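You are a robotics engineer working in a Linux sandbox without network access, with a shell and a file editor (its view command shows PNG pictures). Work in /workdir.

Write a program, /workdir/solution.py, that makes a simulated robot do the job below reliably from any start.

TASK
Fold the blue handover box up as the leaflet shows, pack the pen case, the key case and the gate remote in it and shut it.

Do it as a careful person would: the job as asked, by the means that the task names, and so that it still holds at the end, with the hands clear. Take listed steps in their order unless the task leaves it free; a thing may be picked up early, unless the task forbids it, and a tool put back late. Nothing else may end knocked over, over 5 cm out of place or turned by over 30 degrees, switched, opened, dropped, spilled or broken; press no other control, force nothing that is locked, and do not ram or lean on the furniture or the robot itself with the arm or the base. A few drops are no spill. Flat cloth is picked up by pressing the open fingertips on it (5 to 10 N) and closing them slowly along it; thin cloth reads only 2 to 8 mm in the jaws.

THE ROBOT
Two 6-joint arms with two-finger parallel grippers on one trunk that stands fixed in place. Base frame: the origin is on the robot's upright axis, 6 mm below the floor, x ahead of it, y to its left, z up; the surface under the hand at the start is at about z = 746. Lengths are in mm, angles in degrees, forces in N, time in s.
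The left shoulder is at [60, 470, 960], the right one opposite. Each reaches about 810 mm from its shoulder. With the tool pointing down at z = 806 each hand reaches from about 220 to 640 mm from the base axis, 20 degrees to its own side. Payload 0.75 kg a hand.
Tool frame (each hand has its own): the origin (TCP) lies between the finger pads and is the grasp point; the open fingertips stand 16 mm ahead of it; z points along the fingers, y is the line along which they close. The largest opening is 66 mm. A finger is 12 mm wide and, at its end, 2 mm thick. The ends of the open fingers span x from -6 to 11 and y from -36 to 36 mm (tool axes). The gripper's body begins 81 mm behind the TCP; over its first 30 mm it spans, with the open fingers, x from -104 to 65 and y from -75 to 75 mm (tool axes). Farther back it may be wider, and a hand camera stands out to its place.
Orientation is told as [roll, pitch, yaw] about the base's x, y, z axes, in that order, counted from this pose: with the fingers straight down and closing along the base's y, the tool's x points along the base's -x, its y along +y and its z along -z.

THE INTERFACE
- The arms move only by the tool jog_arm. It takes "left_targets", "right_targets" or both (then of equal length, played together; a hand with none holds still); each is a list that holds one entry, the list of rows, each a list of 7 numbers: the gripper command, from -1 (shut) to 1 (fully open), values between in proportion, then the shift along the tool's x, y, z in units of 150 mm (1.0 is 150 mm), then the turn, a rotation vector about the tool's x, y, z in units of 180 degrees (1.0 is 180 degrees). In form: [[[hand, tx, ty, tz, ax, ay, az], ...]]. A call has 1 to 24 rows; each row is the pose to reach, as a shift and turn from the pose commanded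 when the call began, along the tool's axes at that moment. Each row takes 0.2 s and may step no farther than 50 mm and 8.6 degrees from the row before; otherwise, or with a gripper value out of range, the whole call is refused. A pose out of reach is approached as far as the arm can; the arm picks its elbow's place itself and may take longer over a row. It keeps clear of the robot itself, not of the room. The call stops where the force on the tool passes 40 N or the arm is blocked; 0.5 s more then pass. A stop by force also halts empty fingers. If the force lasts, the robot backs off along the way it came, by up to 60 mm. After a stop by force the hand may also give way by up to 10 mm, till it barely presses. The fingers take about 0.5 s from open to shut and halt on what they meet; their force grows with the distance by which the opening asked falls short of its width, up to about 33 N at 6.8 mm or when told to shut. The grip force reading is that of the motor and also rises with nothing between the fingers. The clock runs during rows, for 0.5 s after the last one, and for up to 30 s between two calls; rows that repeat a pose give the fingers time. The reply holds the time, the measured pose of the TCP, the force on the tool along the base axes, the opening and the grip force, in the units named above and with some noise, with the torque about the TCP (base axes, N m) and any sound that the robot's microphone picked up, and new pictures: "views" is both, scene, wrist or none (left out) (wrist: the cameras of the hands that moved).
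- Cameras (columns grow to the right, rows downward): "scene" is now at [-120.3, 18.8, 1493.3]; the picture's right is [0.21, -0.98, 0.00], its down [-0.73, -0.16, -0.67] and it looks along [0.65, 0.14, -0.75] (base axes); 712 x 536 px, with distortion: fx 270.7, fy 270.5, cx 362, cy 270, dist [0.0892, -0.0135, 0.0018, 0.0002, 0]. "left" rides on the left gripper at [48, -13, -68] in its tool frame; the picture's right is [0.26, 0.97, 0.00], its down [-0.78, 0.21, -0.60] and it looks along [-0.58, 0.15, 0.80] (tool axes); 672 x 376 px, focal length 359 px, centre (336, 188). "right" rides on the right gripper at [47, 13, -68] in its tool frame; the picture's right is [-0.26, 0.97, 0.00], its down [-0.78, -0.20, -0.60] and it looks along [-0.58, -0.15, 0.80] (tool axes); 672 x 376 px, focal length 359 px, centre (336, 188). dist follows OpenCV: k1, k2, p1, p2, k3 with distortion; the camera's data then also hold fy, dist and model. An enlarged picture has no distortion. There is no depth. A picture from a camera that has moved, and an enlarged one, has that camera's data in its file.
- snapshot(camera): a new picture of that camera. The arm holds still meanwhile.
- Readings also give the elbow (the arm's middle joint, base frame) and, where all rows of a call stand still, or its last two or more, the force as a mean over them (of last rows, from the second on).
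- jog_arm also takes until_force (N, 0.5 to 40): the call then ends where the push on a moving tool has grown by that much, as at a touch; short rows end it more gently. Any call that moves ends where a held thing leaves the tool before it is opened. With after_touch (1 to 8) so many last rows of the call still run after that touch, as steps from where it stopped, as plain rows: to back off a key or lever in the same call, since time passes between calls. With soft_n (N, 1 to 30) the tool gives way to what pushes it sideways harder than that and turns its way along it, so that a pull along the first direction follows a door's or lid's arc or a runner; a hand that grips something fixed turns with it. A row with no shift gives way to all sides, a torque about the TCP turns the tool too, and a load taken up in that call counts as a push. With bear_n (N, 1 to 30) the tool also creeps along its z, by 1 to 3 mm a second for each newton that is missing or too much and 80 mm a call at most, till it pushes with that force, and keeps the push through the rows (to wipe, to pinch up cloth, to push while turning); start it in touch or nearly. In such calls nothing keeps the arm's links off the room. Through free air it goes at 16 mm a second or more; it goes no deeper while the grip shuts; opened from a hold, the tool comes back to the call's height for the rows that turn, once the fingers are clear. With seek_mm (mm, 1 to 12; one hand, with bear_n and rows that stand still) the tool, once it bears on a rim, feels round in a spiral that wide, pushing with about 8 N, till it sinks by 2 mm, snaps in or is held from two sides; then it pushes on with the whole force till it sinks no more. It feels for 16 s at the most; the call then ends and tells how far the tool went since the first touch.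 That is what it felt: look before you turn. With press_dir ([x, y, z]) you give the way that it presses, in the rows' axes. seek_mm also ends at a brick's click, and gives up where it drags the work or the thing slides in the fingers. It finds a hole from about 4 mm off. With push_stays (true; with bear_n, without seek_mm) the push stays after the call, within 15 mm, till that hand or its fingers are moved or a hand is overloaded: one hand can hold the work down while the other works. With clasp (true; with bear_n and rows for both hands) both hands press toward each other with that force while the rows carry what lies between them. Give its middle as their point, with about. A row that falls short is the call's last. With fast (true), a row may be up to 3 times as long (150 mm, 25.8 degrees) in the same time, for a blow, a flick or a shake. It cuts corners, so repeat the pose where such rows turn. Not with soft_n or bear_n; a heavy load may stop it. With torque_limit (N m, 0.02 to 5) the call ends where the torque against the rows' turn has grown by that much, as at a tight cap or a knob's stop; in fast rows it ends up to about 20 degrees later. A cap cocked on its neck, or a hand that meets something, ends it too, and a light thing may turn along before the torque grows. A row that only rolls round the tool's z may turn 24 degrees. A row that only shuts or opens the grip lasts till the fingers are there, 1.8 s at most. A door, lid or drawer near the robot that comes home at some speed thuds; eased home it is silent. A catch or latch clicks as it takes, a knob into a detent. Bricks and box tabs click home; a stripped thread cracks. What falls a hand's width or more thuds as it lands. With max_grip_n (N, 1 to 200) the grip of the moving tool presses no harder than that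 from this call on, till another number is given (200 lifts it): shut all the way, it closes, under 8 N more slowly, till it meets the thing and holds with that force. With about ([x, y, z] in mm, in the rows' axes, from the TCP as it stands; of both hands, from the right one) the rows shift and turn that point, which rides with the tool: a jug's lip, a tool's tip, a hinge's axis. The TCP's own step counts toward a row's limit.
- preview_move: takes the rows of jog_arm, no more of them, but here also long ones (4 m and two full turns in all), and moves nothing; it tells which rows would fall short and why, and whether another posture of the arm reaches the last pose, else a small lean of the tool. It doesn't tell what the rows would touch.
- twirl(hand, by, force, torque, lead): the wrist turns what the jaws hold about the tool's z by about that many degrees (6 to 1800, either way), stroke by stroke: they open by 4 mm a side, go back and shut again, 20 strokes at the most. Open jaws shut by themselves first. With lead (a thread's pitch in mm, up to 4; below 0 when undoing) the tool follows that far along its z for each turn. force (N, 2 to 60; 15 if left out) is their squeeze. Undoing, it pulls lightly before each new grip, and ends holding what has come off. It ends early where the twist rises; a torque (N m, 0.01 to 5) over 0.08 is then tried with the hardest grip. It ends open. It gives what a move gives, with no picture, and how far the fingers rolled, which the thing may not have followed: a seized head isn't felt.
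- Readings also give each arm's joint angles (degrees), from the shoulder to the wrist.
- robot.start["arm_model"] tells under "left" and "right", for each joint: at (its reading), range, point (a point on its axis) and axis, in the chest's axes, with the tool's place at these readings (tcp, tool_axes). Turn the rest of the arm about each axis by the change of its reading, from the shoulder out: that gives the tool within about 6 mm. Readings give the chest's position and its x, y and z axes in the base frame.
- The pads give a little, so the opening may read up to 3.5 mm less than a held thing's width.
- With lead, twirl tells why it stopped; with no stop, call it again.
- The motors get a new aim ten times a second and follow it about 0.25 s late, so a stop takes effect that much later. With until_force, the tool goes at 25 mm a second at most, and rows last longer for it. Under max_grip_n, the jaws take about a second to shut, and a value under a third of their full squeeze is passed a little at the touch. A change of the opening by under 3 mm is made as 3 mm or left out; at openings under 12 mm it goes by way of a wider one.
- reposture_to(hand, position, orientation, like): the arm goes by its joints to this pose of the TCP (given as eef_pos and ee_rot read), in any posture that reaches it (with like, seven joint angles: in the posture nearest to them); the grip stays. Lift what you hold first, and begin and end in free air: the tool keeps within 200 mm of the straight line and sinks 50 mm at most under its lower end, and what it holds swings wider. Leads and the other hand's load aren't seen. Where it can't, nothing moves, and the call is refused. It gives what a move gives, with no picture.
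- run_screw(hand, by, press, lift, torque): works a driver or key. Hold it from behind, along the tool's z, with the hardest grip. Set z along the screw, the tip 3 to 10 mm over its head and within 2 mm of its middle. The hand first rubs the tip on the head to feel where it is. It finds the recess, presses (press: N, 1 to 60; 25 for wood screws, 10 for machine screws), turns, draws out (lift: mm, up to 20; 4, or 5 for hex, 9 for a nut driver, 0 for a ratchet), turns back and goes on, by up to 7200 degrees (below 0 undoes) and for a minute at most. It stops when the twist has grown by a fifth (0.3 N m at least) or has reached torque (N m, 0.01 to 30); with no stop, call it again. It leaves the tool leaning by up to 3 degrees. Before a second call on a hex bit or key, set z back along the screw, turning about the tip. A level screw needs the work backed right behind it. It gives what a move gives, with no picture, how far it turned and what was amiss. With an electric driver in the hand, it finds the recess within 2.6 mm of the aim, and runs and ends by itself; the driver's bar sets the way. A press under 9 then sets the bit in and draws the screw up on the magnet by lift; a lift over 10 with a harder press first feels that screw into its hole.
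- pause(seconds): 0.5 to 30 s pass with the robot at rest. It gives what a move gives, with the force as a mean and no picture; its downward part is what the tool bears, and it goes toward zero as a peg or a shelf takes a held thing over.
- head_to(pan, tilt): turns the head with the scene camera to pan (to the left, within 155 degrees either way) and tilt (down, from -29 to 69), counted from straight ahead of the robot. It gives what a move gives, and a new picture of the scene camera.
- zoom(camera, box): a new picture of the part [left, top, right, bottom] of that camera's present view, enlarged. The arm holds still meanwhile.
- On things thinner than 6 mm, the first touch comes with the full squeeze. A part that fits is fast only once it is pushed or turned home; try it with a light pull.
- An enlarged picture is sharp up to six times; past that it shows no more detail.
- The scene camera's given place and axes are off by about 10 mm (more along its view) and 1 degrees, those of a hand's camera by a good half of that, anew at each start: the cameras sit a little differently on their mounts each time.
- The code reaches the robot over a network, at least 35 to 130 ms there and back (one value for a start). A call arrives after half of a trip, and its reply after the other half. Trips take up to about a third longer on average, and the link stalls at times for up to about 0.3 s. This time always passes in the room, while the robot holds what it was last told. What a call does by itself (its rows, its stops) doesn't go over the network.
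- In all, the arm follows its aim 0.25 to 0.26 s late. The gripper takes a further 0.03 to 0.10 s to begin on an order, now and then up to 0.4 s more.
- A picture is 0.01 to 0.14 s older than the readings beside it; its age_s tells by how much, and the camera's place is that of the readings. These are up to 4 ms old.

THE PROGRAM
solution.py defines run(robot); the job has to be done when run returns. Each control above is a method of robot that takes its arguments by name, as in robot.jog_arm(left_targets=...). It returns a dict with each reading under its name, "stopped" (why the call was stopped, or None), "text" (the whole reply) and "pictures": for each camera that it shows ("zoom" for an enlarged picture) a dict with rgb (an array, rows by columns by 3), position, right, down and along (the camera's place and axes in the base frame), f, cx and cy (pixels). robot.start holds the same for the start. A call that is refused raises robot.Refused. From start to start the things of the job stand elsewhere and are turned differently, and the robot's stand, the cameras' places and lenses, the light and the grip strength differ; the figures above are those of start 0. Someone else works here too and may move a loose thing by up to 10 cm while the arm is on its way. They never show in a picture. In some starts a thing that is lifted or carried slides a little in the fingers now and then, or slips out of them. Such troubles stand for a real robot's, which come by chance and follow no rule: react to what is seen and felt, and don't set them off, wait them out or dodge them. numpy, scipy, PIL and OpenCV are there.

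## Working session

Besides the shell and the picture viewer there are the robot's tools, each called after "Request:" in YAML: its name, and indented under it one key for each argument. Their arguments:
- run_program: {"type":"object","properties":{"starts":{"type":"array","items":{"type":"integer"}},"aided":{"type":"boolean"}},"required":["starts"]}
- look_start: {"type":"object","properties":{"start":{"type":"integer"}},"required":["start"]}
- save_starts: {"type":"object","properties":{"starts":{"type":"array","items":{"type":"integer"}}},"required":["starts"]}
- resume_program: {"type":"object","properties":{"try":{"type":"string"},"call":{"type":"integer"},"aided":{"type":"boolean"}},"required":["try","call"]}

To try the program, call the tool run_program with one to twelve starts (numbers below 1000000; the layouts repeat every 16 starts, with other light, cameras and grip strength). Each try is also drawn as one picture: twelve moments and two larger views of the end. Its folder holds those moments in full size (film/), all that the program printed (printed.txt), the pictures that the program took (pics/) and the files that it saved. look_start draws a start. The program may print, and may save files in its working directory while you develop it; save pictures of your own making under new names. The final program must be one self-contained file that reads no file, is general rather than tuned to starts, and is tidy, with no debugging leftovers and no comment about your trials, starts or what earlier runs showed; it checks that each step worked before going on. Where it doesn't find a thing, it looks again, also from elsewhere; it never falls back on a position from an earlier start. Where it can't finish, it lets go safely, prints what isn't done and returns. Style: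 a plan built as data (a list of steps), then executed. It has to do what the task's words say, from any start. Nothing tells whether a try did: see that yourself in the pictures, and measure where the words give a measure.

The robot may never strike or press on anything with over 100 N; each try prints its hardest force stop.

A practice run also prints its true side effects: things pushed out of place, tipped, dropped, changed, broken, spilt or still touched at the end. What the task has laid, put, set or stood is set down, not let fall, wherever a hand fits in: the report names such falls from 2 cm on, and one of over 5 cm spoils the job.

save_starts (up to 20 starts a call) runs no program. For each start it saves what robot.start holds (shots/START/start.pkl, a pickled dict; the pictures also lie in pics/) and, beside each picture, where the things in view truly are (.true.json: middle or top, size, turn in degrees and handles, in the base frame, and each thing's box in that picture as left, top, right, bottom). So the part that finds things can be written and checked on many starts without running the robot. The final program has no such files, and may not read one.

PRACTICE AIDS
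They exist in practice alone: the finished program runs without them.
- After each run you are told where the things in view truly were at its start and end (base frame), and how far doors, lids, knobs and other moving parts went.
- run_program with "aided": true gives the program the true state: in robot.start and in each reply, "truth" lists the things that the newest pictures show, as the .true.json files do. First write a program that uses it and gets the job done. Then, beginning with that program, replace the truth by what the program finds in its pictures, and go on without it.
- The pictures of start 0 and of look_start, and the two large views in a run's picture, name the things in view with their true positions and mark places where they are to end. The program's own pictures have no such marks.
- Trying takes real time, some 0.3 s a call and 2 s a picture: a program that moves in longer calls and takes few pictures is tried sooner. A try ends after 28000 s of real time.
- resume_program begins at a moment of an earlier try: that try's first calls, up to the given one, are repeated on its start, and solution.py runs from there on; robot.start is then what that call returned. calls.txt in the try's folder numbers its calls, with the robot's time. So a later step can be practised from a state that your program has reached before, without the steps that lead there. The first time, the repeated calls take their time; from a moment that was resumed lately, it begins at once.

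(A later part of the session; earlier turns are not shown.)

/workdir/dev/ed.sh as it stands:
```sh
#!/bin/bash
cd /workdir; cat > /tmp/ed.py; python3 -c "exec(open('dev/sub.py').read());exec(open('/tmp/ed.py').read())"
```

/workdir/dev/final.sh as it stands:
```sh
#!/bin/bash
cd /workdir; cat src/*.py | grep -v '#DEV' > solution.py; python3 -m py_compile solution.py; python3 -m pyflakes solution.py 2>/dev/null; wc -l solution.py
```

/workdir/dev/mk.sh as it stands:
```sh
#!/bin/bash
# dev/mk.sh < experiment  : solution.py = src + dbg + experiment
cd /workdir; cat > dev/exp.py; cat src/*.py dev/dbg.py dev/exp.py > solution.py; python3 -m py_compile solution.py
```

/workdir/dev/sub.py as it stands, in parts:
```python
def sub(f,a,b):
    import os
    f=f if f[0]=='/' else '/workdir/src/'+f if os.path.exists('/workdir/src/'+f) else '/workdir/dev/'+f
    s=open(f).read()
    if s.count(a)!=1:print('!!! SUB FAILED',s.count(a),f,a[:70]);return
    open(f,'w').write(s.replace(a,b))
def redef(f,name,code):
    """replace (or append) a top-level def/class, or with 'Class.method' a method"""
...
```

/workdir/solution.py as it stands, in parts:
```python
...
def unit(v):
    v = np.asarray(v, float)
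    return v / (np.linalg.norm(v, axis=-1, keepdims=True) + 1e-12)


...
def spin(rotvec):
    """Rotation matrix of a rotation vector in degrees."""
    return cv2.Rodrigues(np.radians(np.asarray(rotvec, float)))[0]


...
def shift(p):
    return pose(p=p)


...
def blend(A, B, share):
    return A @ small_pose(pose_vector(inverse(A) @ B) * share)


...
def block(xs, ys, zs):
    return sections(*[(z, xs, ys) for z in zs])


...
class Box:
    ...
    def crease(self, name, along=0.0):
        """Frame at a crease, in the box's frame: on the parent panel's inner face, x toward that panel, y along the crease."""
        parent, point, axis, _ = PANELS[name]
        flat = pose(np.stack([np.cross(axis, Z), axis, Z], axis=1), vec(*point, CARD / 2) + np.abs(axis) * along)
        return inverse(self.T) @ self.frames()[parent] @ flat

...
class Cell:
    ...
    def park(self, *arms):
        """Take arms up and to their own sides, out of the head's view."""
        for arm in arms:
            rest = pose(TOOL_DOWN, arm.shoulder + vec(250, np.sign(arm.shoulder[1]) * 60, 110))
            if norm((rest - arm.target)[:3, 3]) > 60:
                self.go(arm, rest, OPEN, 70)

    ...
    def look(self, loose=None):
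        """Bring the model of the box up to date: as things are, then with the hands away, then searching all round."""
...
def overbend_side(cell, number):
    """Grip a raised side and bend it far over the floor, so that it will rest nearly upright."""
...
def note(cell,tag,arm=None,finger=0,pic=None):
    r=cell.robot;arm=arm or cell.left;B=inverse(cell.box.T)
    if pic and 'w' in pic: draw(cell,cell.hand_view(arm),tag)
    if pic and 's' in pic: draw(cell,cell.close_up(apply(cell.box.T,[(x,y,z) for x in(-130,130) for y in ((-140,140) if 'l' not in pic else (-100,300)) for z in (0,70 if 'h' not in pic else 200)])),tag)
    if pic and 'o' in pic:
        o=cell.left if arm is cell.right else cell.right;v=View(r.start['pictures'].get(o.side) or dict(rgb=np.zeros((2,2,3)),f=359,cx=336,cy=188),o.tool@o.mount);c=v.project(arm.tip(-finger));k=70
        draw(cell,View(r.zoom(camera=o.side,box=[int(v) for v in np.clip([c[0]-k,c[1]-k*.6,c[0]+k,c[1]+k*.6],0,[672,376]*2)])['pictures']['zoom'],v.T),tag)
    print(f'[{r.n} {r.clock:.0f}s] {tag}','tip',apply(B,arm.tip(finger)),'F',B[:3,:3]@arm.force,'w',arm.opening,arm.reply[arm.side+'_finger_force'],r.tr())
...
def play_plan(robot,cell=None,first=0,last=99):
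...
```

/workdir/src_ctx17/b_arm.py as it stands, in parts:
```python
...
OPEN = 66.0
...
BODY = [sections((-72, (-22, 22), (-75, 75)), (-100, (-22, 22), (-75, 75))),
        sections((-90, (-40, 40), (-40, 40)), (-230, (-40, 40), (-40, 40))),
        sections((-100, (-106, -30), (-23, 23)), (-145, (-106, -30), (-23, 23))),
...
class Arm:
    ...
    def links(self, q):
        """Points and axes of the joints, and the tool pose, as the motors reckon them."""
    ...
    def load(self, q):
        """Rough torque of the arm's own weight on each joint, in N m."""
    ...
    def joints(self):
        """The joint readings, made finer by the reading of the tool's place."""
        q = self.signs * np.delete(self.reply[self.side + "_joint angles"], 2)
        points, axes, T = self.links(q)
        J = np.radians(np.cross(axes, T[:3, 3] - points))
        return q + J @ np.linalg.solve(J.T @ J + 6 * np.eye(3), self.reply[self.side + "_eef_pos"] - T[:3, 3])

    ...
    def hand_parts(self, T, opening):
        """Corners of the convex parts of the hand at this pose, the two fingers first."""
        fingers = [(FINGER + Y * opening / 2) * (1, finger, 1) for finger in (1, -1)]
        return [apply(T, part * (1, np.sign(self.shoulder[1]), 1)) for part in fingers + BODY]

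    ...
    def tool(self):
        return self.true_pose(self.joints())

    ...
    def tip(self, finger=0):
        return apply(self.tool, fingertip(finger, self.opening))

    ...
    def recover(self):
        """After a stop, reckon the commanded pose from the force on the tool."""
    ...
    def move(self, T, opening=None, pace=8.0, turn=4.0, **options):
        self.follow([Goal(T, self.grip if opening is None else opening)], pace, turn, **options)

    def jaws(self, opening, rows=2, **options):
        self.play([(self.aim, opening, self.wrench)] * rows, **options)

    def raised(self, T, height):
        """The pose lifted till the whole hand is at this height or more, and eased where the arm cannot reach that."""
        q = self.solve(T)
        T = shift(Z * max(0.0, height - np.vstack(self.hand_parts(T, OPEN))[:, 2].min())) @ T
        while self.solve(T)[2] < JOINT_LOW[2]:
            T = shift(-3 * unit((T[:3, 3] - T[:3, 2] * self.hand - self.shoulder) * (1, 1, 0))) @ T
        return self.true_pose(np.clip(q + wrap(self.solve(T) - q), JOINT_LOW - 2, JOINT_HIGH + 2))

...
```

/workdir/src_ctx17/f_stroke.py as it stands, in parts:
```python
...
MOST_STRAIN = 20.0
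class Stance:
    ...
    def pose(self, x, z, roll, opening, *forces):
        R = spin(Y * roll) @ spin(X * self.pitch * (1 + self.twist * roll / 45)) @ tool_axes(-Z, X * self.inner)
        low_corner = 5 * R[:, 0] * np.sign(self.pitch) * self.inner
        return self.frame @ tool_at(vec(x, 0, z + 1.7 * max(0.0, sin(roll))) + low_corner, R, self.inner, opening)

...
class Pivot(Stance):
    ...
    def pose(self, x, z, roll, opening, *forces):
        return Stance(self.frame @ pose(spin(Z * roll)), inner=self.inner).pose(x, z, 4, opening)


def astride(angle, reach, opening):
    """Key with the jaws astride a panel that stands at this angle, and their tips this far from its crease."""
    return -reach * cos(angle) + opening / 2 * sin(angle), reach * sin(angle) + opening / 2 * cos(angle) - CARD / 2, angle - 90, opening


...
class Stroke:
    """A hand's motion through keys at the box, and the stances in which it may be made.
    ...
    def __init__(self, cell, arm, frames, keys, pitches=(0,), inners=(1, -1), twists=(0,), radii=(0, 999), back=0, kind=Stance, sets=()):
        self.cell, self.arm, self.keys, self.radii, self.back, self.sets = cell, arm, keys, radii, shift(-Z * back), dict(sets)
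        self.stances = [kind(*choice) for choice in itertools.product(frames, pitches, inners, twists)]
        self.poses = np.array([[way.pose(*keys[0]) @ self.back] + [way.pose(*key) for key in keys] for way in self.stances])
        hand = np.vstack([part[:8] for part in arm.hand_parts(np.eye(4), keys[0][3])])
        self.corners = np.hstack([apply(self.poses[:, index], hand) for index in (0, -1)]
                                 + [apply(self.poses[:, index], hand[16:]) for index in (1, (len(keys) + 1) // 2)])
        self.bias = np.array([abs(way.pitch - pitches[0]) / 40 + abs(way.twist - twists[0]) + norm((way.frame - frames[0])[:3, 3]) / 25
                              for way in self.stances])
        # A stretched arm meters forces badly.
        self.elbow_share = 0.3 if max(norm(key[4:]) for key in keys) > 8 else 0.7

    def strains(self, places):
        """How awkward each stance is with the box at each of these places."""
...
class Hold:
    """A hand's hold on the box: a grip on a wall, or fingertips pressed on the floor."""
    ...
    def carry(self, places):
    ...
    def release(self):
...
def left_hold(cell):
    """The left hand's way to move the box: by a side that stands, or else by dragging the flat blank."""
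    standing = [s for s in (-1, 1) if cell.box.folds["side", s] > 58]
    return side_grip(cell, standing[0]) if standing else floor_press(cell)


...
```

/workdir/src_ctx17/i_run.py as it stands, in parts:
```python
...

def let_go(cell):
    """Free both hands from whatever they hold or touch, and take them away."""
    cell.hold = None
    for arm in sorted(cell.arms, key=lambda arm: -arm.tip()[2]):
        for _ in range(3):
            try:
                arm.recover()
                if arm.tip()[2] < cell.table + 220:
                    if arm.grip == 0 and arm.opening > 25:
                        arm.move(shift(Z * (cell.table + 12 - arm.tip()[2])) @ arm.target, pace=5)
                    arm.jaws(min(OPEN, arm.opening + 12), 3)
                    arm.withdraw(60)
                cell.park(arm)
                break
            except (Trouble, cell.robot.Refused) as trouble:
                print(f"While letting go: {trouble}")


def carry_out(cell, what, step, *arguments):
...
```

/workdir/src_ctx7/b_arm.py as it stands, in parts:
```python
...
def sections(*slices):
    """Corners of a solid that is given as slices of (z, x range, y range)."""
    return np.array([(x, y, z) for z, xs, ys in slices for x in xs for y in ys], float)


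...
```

```bash
cd /workdir && bash dev/ed.sh <<'E'
sub('b_arm.py','''        sections((-90, (-40, 40), (-40, 40)), (-230, (-40, 40), (-40, 40))),''','''        block((-40, 40), (-40, 40), (-90, -125, -160, -195, -230)),''')
sub('f_stroke.py','''        hand = np.vstack([part[:8] for part in arm.hand_parts(np.eye(4), keys[0][3])])''','''        parts = arm.hand_parts(np.eye(4), keys[0][3])
        hand = np.vstack([finger[:8] for finger in parts[:2]] + parts[2:])''')
redef('i_run.py','let_go','''
def let_go(cell):
    """Free both hands from whatever they hold or touch, and take them away: backward, or else up or off the robot's body."""
    cell.hold = None
    for arm in sorted(cell.arms, key=lambda arm: -arm.tip()[2]):
        for way in (-arm.tool[:3, 2], unit(X + 3 * Z), unit(3 * X + Z)):
            try:
                arm.recover()
                if arm.tip()[2] < cell.table + 220:
                    if arm.grip == 0 and arm.opening > 25:
                        arm.move(shift(Z * (cell.table + 12 - arm.tip()[2])) @ arm.target, pace=5)
                    arm.jaws(min(OPEN, arm.opening + 12), 3)
                    arm.move(arm.raised(shift(60 * way) @ arm.target, 0), pace=12)
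                cell.park(arm)
                break
            except (Trouble, cell.robot.Refused) as trouble:
                print(f"While letting go: {trouble}")
''')
E
grep -n "hand_parts\|BODY" src/*.py | cut -c1-200
bash dev/mk.sh <<'E'
@experiment
def run(robot):
    global MOST_STRAIN, place_for
    cell=load(robot,'109_start111/state_4.pkl')
    cell.look({('side',1):(45,99)})
    h=Hold(left_hold(cell));T=cell.box.T;G=pose(spin(Z*-8),(275,200,T[2,3]))
    h.carry([blend(T,G,s) for s in (0,.33,.66,1)]);h.release();cell.look({('side',1):(45,99)})
    keep=place_for;place_for=lambda *a,**k:0;MOST_STRAIN=300
    try: overbend_side(cell,0)
    except Trouble as t:
        print('While',t);note(cell,'trouble',None,0,'slh');print(cell.left.joints(),cell.left.links(cell.left.joints())[0][3])
        let_go(cell)
    note(cell,'end',None,0,'slh');place_for=keep;MOST_STRAIN=20
    play_plan(robot,cell,5,5)
E
cat > /tmp/t.py <<'E'
src=open('/workdir/solution.py').read()
exec(src)
class R: 
    start={};folds={};things={}
cell=load(R(),'109_start111/state_4.pkl')
arm=cell.left;name=('side',1);rest=66
keys = [astride(rest, 70, 36), astride(rest, 34, 36)]
keys += [(*astride(angle, 34, 0), 0.18 * (angle - rest)) for angle in np.linspace(rest, 145, 7)]
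stroke = Stroke(cell, arm, [cell.box.crease(name)], keys)
for x in range(380,260,-15):
  print(x,[round(float(stroke.strains(pose(spin(Z*yaw),(x,200,cell.box.T[2,3]))[None])[0].min()),1) for yaw in range(-40,41,10)])
E
python3 /tmp/t.py
```

```text
src/b_arm.py:37:BODY = [sections((-72, (-22, 22), (-75, 75)), (-100, (-22, 22), (-75, 75))),
src/b_arm.py:41:FINGER_PLANES, BODY_PLANES = planes_of(FINGER), [planes_of(part) for part in BODY]
src/b_arm.py:139:        gaps = [outside(planes, local) for planes in BODY_PLANES]
src/b_arm.py:144:    def hand_parts(self, T, opening):
src/b_arm.py:147:        return [apply(T, part * (1, np.sign(self.shoulder[1]), 1)) for part in fingers + BODY]
src/b_arm.py:152:        return self.hand_parts(self.tool, self.opening) + [rounded(joints[1:3], 42), rounded(joints[2:4], 42)]
src/b_arm.py:279:        T = shift(Z * max(0.0, height - np.vstack(self.hand_parts(T, OPEN))[:, 2].min())) @ T
src/e_cell.py:80:            return min(min(arm.clearance(card, T, OPEN) - 12, self.room(np.vstack(arm.hand_parts(T, OPEN))))
src/e_cell.py:228:            if arm.margin(T) > 8 and cell.room(np.vstack(arm.hand_parts(T, OPEN))) > 40:
src/f_stroke.py:67:        parts = arm.hand_parts(np.eye(4), keys[0][3])
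src/h_pack.py:64:    view.hide([finger[:12] for finger in arm.hand_parts(arm.tool, arm.opening)[:2]])
src/h_pack.py:96:    room = min(np.vstack(arm.hand_parts(T, wide)[2:])[:, 2].min() - cell.table - 25, arm.clearance(card, T))
380 [151.1, 151.1, 51.1, 51.1, 4.5, 0.8, 0.0, 0.0, 0.0]
365 [151.3, 51.1, 22.4, 4.9, 1.3, 0.0, 0.0, 0.0, 0.0]
350 [162.5, 34.8, 8.5, 1.6, 0.2, 0.0, 0.0, 0.0, 0.0]
335 [172.2, 36.6, 8.7, 0.3, 0.0, 0.0, 0.0, 0.0, 0.0]
320 [178.7, 36.5, 35.0, 21.9, 8.1, 17.3, 17.6, 8.6, 0.2]
305 [80.8, 34.5, 46.1, 39.5, 39.5, 39.5, 39.5, 39.5, 26.8]
290 [78.1, 31.0, 50.9, 39.5, 39.5, 39.5, 39.5, 39.5, 39.5]
275 [71.4, 26.5, 105.9, 99.6, 64.2, 89.6, 98.1, 86.8, 59.6]
```

Request:
resume_program:
  try: "109_start111"
  call: 125
  aided: true

```text
start 111: the program ran to its end; ended at 360 s after 57 calls; force stops 0; side effects: none; picture: runs/111_start111/film.png
truly, at the start (base frame, mm): blue handover box middle [354.0, 232.0, 736.0], turned -18.0 degrees; pen case middle [461.0, -88.0, 750.0], turned -63.0 degrees; blue handover box inside top [355.0, 233.0, 738.0], turned -18.0 degrees; key case middle [335.0, -120.0, 750.0], turned -60.0 degrees; gate remote middle [412.0, -133.0, 749.0], turned -72.0 degrees; blue handover box right side middle [468.0, 195.0, 736.0], turned to 0.0 degrees (shut 90.0, open 0.0); blue handover box back wall middle [386.0, 331.0, 736.0], turned to -0.0 degrees (shut 90.0, open 0.0); blue handover box right back ear middle [500.0, 294.0, 736.0], turned to 0.0 degrees (shut 90.0, open 0.0); blue handover box front wall middle [322.0, 132.0, 736.0], turned to -0.0 degrees (shut 90.0, open 0.0); blue handover box right front ear middle [436.0, 95.0, 736.0], turned to -0.0 degrees (shut 90.0, open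 0.0); blue handover box left side middle [240.0, 268.0, 736.0], turned to 0.0 degrees (shut 90.0, open 0.0); blue handover box wall top middle [314.0, 104.0, 736.0], turned to -0.0 degrees (shut 90.0, open 0.0); blue handover box lid middle [417.0, 426.0, 736.0], turned to 0.0 degrees (shut 90.0, open 0.0); blue handover box left back ear middle [272.0, 367.0, 736.0], turned to 0.0 degrees (shut 90.0, open 0.0); blue handover box right lid wing middle [522.0, 396.0, 736.0], turned to 0.0 degrees (shut 90.0, open 0.0); blue handover box inner wall middle [305.0, 77.0, 736.0], turned to -0.0 degrees (shut 90.0, open 0.0)
truly, at the end (base frame, mm): blue handover box middle [344.0, 191.0, 737.0], turned -10.0 degrees; pen case middle [461.0, -88.0, 750.0], turned -63.0 degrees; blue handover box inside top [344.0, 193.0, 738.0], turned -10.0 degrees; key case middle [335.0, -120.0, 750.0], turned -60.0 degrees; blue handover box right side middle [438.0, 175.0, 762.0], turned to 85.9 degrees (shut 90.0, open 0.0); blue handover box right front ear middle [424.0, 71.0, 762.0], turned to -7.0 degrees (shut 90.0, open 0.0); blue handover box right back ear middle [460.0, 276.0, 762.0], turned to -7.3 degrees (shut 90.0, open 0.0); blue handover box front wall middle [326.0, 88.0, 737.0], turned to 0.0 degrees (shut 90.0, open 0.0); blue handover box back wall middle [362.0, 294.0, 737.0], turned to -0.0 degrees (shut 90.0, open 0.0); blue handover box wall top middle [321.0, 59.0, 737.0], turned to 0.0 degrees (shut 90.0, open 0.0); blue handover box inner wall middle [316.0, 31.0, 737.0], turned to 0.0 degrees (shut 90.0, open 0.0); blue handover box right lid wing middle [487.0, 377.0, 737.0], turned to 0.1 degrees (shut 90.0, open 0.0); blue handover box left side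 middle [226.0, 211.0, 737.0], turned to 0.2 degrees (shut 90.0, open 0.0); blue handover box lid middle [379.0, 392.0, 736.0], turned to 0.0 degrees (shut 90.0, open 0.0); blue handover box left front ear middle [208.0, 108.0, 737.0], turned to 0.1 degrees (shut 90.0, open 0.0); blue handover box left back ear middle [244.0, 314.0, 737.0], turned to 0.4 degrees (shut 90.0, open 0.0)
truly, parts that move: blue handover box right side turns from 90 (shut) to 0 (open) degrees: 0 at the start, 0 to 144.3 on the way, 85.9 at the end; blue handover box back wall turns from 90 (shut) to 0 (open) degrees: -0 at the start, -0 to 0.3 on the way, -0 at the end; blue handover box right back ear turns from 90 (shut) to 0 (open) degrees: 0 at the start, -18.7 to 0 on the way, -7.3 at the end; blue handover box front wall turns from 90 (shut) to 0 (open) degrees: -0 at the start, -0 to 0.1 on the way, 0 at the end; blue handover box right front ear turns from 90 (shut) to 0 (open) degrees: -0 at the start, -18.4 to -0 on the way, -7 at the end; blue handover box left side turns from 90 (shut) to 0 (open) degrees: 0 at the start, 0 to 0.3 on the way, 0.2 at the end; blue handover box wall top turns from 90 (shut) to 0 (open) degrees: -0 at the start, -0 to -0 on the way, 0 at the end; blue handover box lid turns from 90 (shut) to 0 (open) degrees: 0 at the start, 0 to 0 on the way, 0 at the end
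```

```bash
cd /workdir && cut -c1-200 runs/111_start111/log.txt | tail -22
```

```text
  stroke left 0 -1 0 115.5
[140 274s] clamp tip [107.3  -0.7  29.9] F [-2.   0.8  1.5] w 1.8 32.6 box[277, 204, 737],-9,t0 R=66.1
  TXT 142 left hand out of reach, approached as far as the arm can: row 9 (row 9: the arm would meet the robot's body; short by 5.0 mm and 5.0 degrees)
While the left arm was stopped
[143 281s] trouble tip [65.6  0.1 21.4] F [-1.3 -1.3 13.9] w 1.8 33.1 box[273, 204, 736],-8,t0 R=138.8 RF=-4.6 RB=-4.6
[-66.4  30.2 135.2 108.6  39.9 -78.3] [171.3 214.9 899. ]
  TXT 145 left hand out of reach, approached as far as the arm can: row 2 (row 2: the arm would meet the robot's body; short by 12.0 mm and 0.0 degrees)
While letting go: the left arm was stopped
[152 294s] end tip [-18.3 331.5 314.1] F [ 0.6 -0.6 -2. ] w 65.9 0.0 box[237, 210, 737],-11,t0 R~76.3 RF~-0.7 RB=-0.7
== 5 crease the first side well
[153 294s] look  261/265 [231. 206.] -11 R=75.9
  plan 1.1 [336. 191.] -11 [0.0, 0.0]
  stroke left 20.0 1 0 0.0
[158 308s] clamp tip [ 91.8 -14.   25. ] F [ 1.7 -0.3 -0.5] w 1.8 33.1 box[236, 210, 737],-11,t0 R=93.7
[164 318s] look  321/376 [338. 187.] -10 R=87.7(76.3)
  stroke left 0 -1 0 0.0
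[174 334s] clamp tip [102.6   1.2  33.1] F [-3.   1.3  2. ] w 1.8 32.8 box[343, 191, 737],-10,t0 R=75.8
[177 350s] overbent 54.7 tip [66.1  0.1 18.5] F [ 2.3 -2.2  9.5] w 1.8 33.0 box[343, 190, 736],-9,t0 R=144.3 RF=-18.4 RB=-18.7
[181 357s] look  456/467 [339. 187.] -10 R=85.8(85.9)
   cpu 4 clock 357 box[344, 191, 737],-10,t0 R=85.9 RF=-7.0 RB=-7.3
SAVED 5 at call 181
ALL DONE box[344, 191, 737],-10,t0 L=0.2 R=85.9 LF=0.1 RF=-7.0 LB~0.4 RB=-7.3 F=0.0 T=0.0 I=0.0 B=-0.0 lid=0.0 flap~0.0 LW~0.3 RW=0.1
```

```bash
cd /workdir && cat src/h_pack.py
```

```text
# ---------------------------------------------------------------- packing

GOOD_MATCH, FAIR_MATCH = 0.55, 0.38


class Item:
    """A thing to pack. Its frame lies under its middle, with x across it and y along it."""

    def __init__(self, name, width, length, height, corner, spot, coloured):
        self.name, self.width, self.coloured = name, width, coloured
        core = block(*np.outer(vec(width - 1, length - 1, height) / 2 - corner, (-1, 1)))
        self.solid = rounded(core, corner) + Z * height / 2
        self.spot = pose(spin(Z * 90), (*spot, CARD / 2))

    def fit(self, view, white, T, span, turns, cell, share):
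        """Score and pose of the best match within span of a pose, turned from it by one of turns.

        The paler shades of an item under glare are less telling, so a match on those counts for less."""
        colours, fits = view.colours(white), []
        others = np.any([binary_opening(item.coloured(*colours, 0), iterations=3) for item in ITEMS if item is not self], axis=0)
        for glare in (0, 1):
            votes = 2.0 * (binary_fill_holes(self.coloured(*colours, glare)) & ~others) - 1
            score, found = outline_fit(view, votes, [self.solid], T[:3, 3], span, cell, heading(T[:, 0]) + np.array(turns), 12, share)
            fits.append((score - 0.12 * glare, found))
        return max(fits, key=lambda fit: fit[0])


PEN_CASE = Item("pen case", 36, 135, 20, 2, (0, 29),
                lambda hue, sat, light, glare: (hue > -25 - 20 * glare) & (hue < 10) & (sat > 0.15 - 0.06 * glare))
KEY_CASE = Item("key case", 38, 74, 20, 6, (-40, -24),
                lambda hue, sat, light, glare: (hue > 10 - 2 * glare) & (hue < 22) & (sat > 0.35 - 0.08 * glare))
REMOTE = Item("gate remote", 36, 66, 18, 5, (42, -24),
              lambda hue, sat, light, glare: (sat < 0.25) & (light < 0.62 + 0.22 * glare))
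ITEMS = (PEN_CASE, KEY_CASE, REMOTE)


def in_box(cell, T):
    return (np.abs(apply(inverse(cell.box.T), T[:3, 3])[:2]) < (SIDE_X, WALL_Y)).all()


def resting(cell, T):
    """This pose set down on what is under it: the box's floor, the tray or the table."""
    on_tray = outside(cell.obstacles["tray"], T[:3, 3]) < 0
    return shift(Z * (cell.table + (CARD if in_box(cell, T) else TRAY_FLOOR * on_tray) - T[2, 3])) @ T


def sight_item(cell, item, view, camera, T, span, share=1.0):
    """Score and pose of the best match for an item within span of this pose, if a picture shows this share of it."""
    T = item.fit(view, cell.white[camera], resting(cell, T), span, range(-90, 90, 5), 2.5, share)[1]
    score, T = item.fit(view, cell.white[camera], resting(cell, T), 10, range(-5, 6), 1.0, share)
    sighted(cell, item, view, camera, score, T)  #DEV
    return score, resting(cell, T)


def sight_from_head(cell, item, T, span):
    view = cell.close_up(T[:3, 3] + block(*[(-span - 60, span + 60)] * 2, (0, 25)))
    return sight_item(cell, item, view, "scene", T, span)


def sight_from_hand(cell, arm, item, T, span, share=1.0):
    view = cell.hand_view(arm)
    view.hide([finger[:12] for finger in arm.hand_parts(arm.tool, arm.opening)[:2]])
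    return sight_item(cell, item, view, arm.side, T, span, share)


def find_item(cell, item):
    """Look for an item in the box, on the tray and all round them; then with a hand's camera."""
    cell.park(*cell.arms)
    cell.look()
    sightings = []
    # An item that was dropped may lie askew and match less well.
    for centre, span, enough in ((cell.box.T, 75, GOOD_MATCH), (cell.tray, 100, GOOD_MATCH),
                                 (blend(cell.tray, cell.box.T, 0.3), 300, FAIR_MATCH)):
        sightings.append(sight_from_head(cell, item, centre, span))
        score, T = max(sightings, key=lambda sighting: sighting[0])
        if score > enough:
            return T
    for centre in (cell.tray, cell.box.T):
        for viewpoint in survey_poses(cell, cell.right, centre[:3, 3])[:2]:
            cell.go(cell.right, viewpoint, OPEN, 90)
            score, T = sight_from_hand(cell, cell.right, item, centre, 200)
            if score > GOOD_MATCH:
                cell.park(cell.right)
                return T
    raise Trouble(f"the {item.name} was not found")


def handling(cell, arm, item, frame, roll, pitch, inner):
    """Stroke down to an item that lies in this frame, and up again."""
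    wide = item.width + 12
    tilted = frame @ pose(spin(Y * roll), (0, 0, 6 + abs(roll) / 7))
    stroke = Stroke(cell, arm, [tilted], [(wide / 2, z, 0, wide) for z in (64, 0, 64)], (pitch,), (inner,))
    card, T = cell.box.raised_points(), cell.box.T @ stroke.poses[0, 2]
    room = min(np.vstack(arm.hand_parts(T, wide)[2:])[:, 2].min() - cell.table - 25, arm.clearance(card, T))
    stroke.bias += 3 * max(0, -arm.clearance(card, T, item.width)) + shortfall(room) + abs(roll) / 12 + abs(pitch) / 80
    return stroke


class Transfer:
    """The ways in which either hand can take an item, by its long sides, from a pose to its spot in the box."""

    def __init__(self, cell, item, T):
        self.cell, self.item, self.T, self.ways = cell, item, T, []
        for arm, *lean in itertools.product(cell.arms, (0, 11, -11, 20, -20), (0, 14, -14, 27, -27, 40, -40), (1, -1)):
            strain = handling(cell, arm, item, inverse(cell.box.T) @ T, *lean).strains(cell.box.T[None]).min()
            for spot in (item.spot, item.spot @ pose(spin(Z * 180))) if strain < 12 else ():
                putting = handling(cell, arm, item, spot, *lean)
                putting.bias += strain
                if putting.bias < 15:
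                    self.ways.append((putting, spot))
        self.nearer_arm = min(cell.arms, key=self.distance)

    def distance(self, arm):
        return norm((self.T[:3, 3] - arm.shoulder)[:2])

    def strains(self, places):
        return np.hstack([putting.strains(places) for putting, _ in self.ways])

    def strain(self):
        return self.strains(self.cell.box.T[None]).min() if self.ways else np.inf

    def too_far(self):
        return self.strain() > 7 and self.distance(self.nearer_arm) > 580 and not in_box(self.cell, self.T)

    def draw_nearer(self):
        """Hook the shut fingertips behind the item and slide it sideways, toward the arm."""
        arm, T, behind = self.nearer_arm, self.T, -self.item.width / 2 - 14
        frame = inverse(self.cell.box.T) @ T @ pose(spin(Z * 180 * (T[:3, 0] @ (T[:3, 3] - arm.shoulder) > 0)))
        keys = [(x, z, 38, 0) for x, z in ((behind, 50), (behind, 10), (60, 10), (54, 10), (54, 50))]
        arm.follow(Stroke(self.cell, arm, [frame], keys, (0, 15, -15)).begin().path(*keys))

    def check_held(self, arm):
        if not 12 < arm.opening < self.item.width + 8:
            raise Trouble(f"the {self.item.name} is not in the hand")

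    def pick(self, arm, grip, sure):
        """Take the item, unless the hand's camera shows it elsewhere and its place is not sure. Returns whether it is taken."""
        cell, item = self.cell, self.item
        cell.go(arm, shift(Z * 30) @ self.T @ grip, item.width + 20, 45)
        arm.settle()
        score, seen = sight_from_hand(cell, arm, item, self.T, 10, 0.4)
        miss = (inverse(self.T) @ seen)[:3, 3] * (score > FAIR_MATCH)
        if not sure and (score < GOOD_MATCH or norm(miss) > 14):
            return False
        down = self.T @ shift(X * np.clip(miss[0], -12, 12)) @ grip
        arm.follow([Goal(shift(Z * height) @ down, arm.grip) for height in (22, 0)], pace=5)
        arm.settle(2, 2)
        arm.jaws(0, 6, max_grip_n=22)
        note(cell, 'picked', arm)  #DEV
        arm.move(shift(Z * 15) @ down)
        self.check_held(arm)
        return True

    def put(self, arm, down):
        self.cell.go(arm, shift(Z * 60) @ down, 0, 66)
        arm.settle()
        self.check_held(arm)
        arm.follow([Goal(shift(Z * 8) @ down, 0), Goal(shift(Z * 3) @ down, 0), Goal(down, 0), Goal(down, 0, -3 * Z)])
        note(self.cell, 'put', arm)  #DEV
        arm.follow([Goal(down, 0)] + [Goal(down, self.item.width + 10)] * 3)
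        arm.move(shift(Z * 60) @ down)

    def make(self, sure):
        if self.strain() > 1.5 * MOST_STRAIN:
            raise Trouble(f"neither hand can get at the {self.item.name}")
        putting, spot = self.ways[self.strains(self.cell.box.T[None]).argmin()]
        print('  transfer', putting.stances[0].pitch, putting.stances[0].inner, self.strains(self.cell.box.T[None]).min().round(1), putting.arm.side, round(np.degrees(np.arcsin(putting.stances[0].frame[2, 0]))))  #DEV
        if self.pick(putting.arm, inverse(spot) @ putting.poses[0, 2], sure):
            self.put(putting.arm, self.cell.box.T @ putting.poses[0, 2])


def pack(cell, items, leave_far_ones=False):
    """Put each item in its spot, unless it lies there. One that is far off can wait till the others are out of its way."""
    for item in items:
        tried_at = np.inf
        for _ in range(8):
            T = find_item(cell, item)
            miss = inverse(cell.box.T @ item.spot) @ T
            if np.abs(miss[:2, 3]).max() < 9 and abs(wrap(heading(miss[:, 0]), 180)) < 9:
                break
            transfer = Transfer(cell, item, T)
            if transfer.ways and place_for(cell, front_grip(cell), transfer, bearable=3):
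                continue
            if not transfer.too_far():
                transfer.make(sure=norm(T[:3, 3] - tried_at) < 5)
                tried_at = T[:3, 3]
            elif leave_far_ones:
                break
            else:
                transfer.draw_nearer()
        else:
            raise Trouble(f"the {item.name} does not lie in its place")


# ---------------------------------------------------------------- shutting

def behind_lid(back, lid, reach, roll=-45, opening=0, press=0):
    """Key with a fingertip on the outside of the lid, this far from its hinge, for these angles of back wall and lid."""
    x, z = WALL_H * vec(-cos(back), sin(back)) + astride(back + lid, reach, -CARD)[:2]
    return x, z, roll, opening, press


def spanning(lid, press=3, gap=1):
    """Key with one fingertip on the lid, which stands at this angle, and the other this far behind the back wall."""
    return behind_lid(90, lid, 57, -np.degrees(np.arccos((57 * sin(lid) + 1 + gap) / OPEN)), OPEN, press)


LOW_HAND = -62
# A finger lies flat across the front wall's top; its sharp tip would dig into the card.
STEADYING = [(14, 72, LOW_HAND, 0), (14, 58, LOW_HAND, 0), (14, 52.5, LOW_HAND, 0), (14, 52.5, LOW_HAND, 0, 15)]
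# The push that bends the flap straight down, counted from its crease, and the room that it leaves between the hands.
PUSHING = np.array([(x, z, LOW_HAND, 0, 0, push)
                    for x, z, push in ((-40, -8, 0), (-22, -15, 1), (-16, -24, 2), (-9, -30, 3), (-2, -31, 4))])
TUCKED_GAP = 143.0


def tuck_flap(cell, front, rear):
    """Push the flap in against the left hand, and take it down into the box with both hands."""
    left, right = cell.arms
    x, _, z = rear.tip(left)
    box = cell.box.folded({"back": 90, "lid": np.clip(heading(vec(z - WALL_H, x)), 64, 78)})
    x, _, z = (inverse(front.frame) @ box.T @ box.crease("flap"))[:3, 3]
    keys = PUSHING + (x, z, 0, 0, 0, 0)
    right.move(front.pose(*keys[0]))
    right.settle()
    note(cell, f'ready {box.folds["lid"]:.1f}', right)  #DEV
    right.follow(front.path(*keys))
    key = keys[-1]
    for _ in range(5):
        slack = (left.tip(-rear.inner) - right.tip()) @ cell.box.T[:3, 1] - TUCKED_GAP
        note(cell, f'pushed {slack:.1f}', right)  #DEV
        if not 2 < abs(slack) < 30:
            break
        key[0] += np.clip(1.5 * slack, -6, 8)
        right.follow(front.path(key, key), pace=3)
    if slack > 8:
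        raise Trouble("the flap does not give")
    for lid, key in zip((71, 75, 80), np.linspace(key, (key[0] - 5, 57, *key[2:]), 4)[1:]):
        right.follow(front.path(key, key), pace=3)
        left.follow(rear.path(spanning(lid - 4), spanning(lid), spacing=1.5))
        note(cell, 'lowered', right)  #DEV
    right.ease(0.5, 0)
    right.withdraw(45)


def swing_lid_shut(cell):
    """The right hand keeps the box from sliding while the left brings the lid over; then it tucks the flap in."""
    left, right = cell.arms
    back, lid = cell.box.folds["back"] - 14, min(60, cell.box.folds["lid"])
    # A lid that is creased already is pushed near its hinge, or the wings would jam on the back ears.
    reach, over = 124 - 1.6 * max(0, lid), spanning(64, gap=7)
    upright = (90, lid, reach, -45 + lid / 4, OPEN, 0)
    raising = [behind_lid(*key) for key in ((back, lid, 190), *np.linspace((back, lid, reach, -45, 0, 0), upright, 7),
                                            *np.linspace(upright, (90, 64, 57, *over[2:]), 8)[1:])]
    at_lid = Stroke(cell, left, [cell.box.crease("back")], raising + [spanning(67), spanning(90)], (0, 10, -10))
    at_flap = Stroke(cell, right, [cell.box.crease("front")], STEADYING + [(-45, 90, LOW_HAND, 0)], (0, -10, 10, -20, -30))
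    place_for(cell, front_grip(cell), at_lid, at_flap)
    front, rear = at_flap.easiest(), at_lid.easiest()
    if back + cell.box.folds["lid"] < 138:
        right.follow(at_flap.begin(front).path(*STEADYING))
        note(cell, 'steadied', right)  #DEV
        left.follow(at_lid.begin(rear).path(*raising, spacing=5))
        note(cell, 'raised', left, at_lid.stances[rear].inner)  #DEV
        left.settle(2, 2)
        note(cell, 'settled', left, at_lid.stances[rear].inner)  #DEV
        right.unload()
        note(cell, 'unloaded', right)  #DEV
        right.move(shift(Z * 4) @ right.target, pace=2)
        note(cell, 'lifted', right)  #DEV
        right.withdraw(80)
        note(cell, 'away', left, at_lid.stances[rear].inner)  #DEV
    else:
        approach(cell, right, cell.box.T @ at_flap.poses[front, -1], 0)
        approach(cell, left, cell.box.T @ at_lid.poses[rear, -3], OPEN)
    rear = at_lid.stances[rear].moved(cell.box.T)
    left.follow(rear.path(over, spanning(67)))
    note(cell, 'spanned', left, rear.inner)  #DEV
    tuck_flap(cell, at_flap.stances[front].moved(cell.box.T), rear)
    left.follow(rear.path(spanning(80), spanning(90), spacing=2))
    if rear.tip(left)[2] < 60:
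        left.follow(rear.path(spanning(90), spanning(90, 16)))
        left.hold(10)
    note(cell, 'pressed', left, rear.inner)  #DEV
    left.unload()
    left.withdraw(60)
    cell.park(right, left)


def shut_lid(cell):
    cell.obstacles["tray"] = planes_of(apply(cell.tray, EMPTY_TRAY))
    for _ in range(4):
        cell.look({"back": (21, 99), "lid": (-6, 105)})
        if cell.box.folds["back"] + cell.box.folds["lid"] > 174:
            return
        swing_lid_shut(cell)
        cell.box = cell.box.folded({"back": 88, "lid": 92})
    raise Trouble("the lid does not stay shut")
```

```bash
cd /workdir && bash dev/final.sh && cp solution.py final_v2.py && rm -rf src_ctx17 && cp -r src src_ctx17 && grep -n "DEV\|note(\|pickle\|open(\|truth" solution.py
```

```text
2220 solution.py
```

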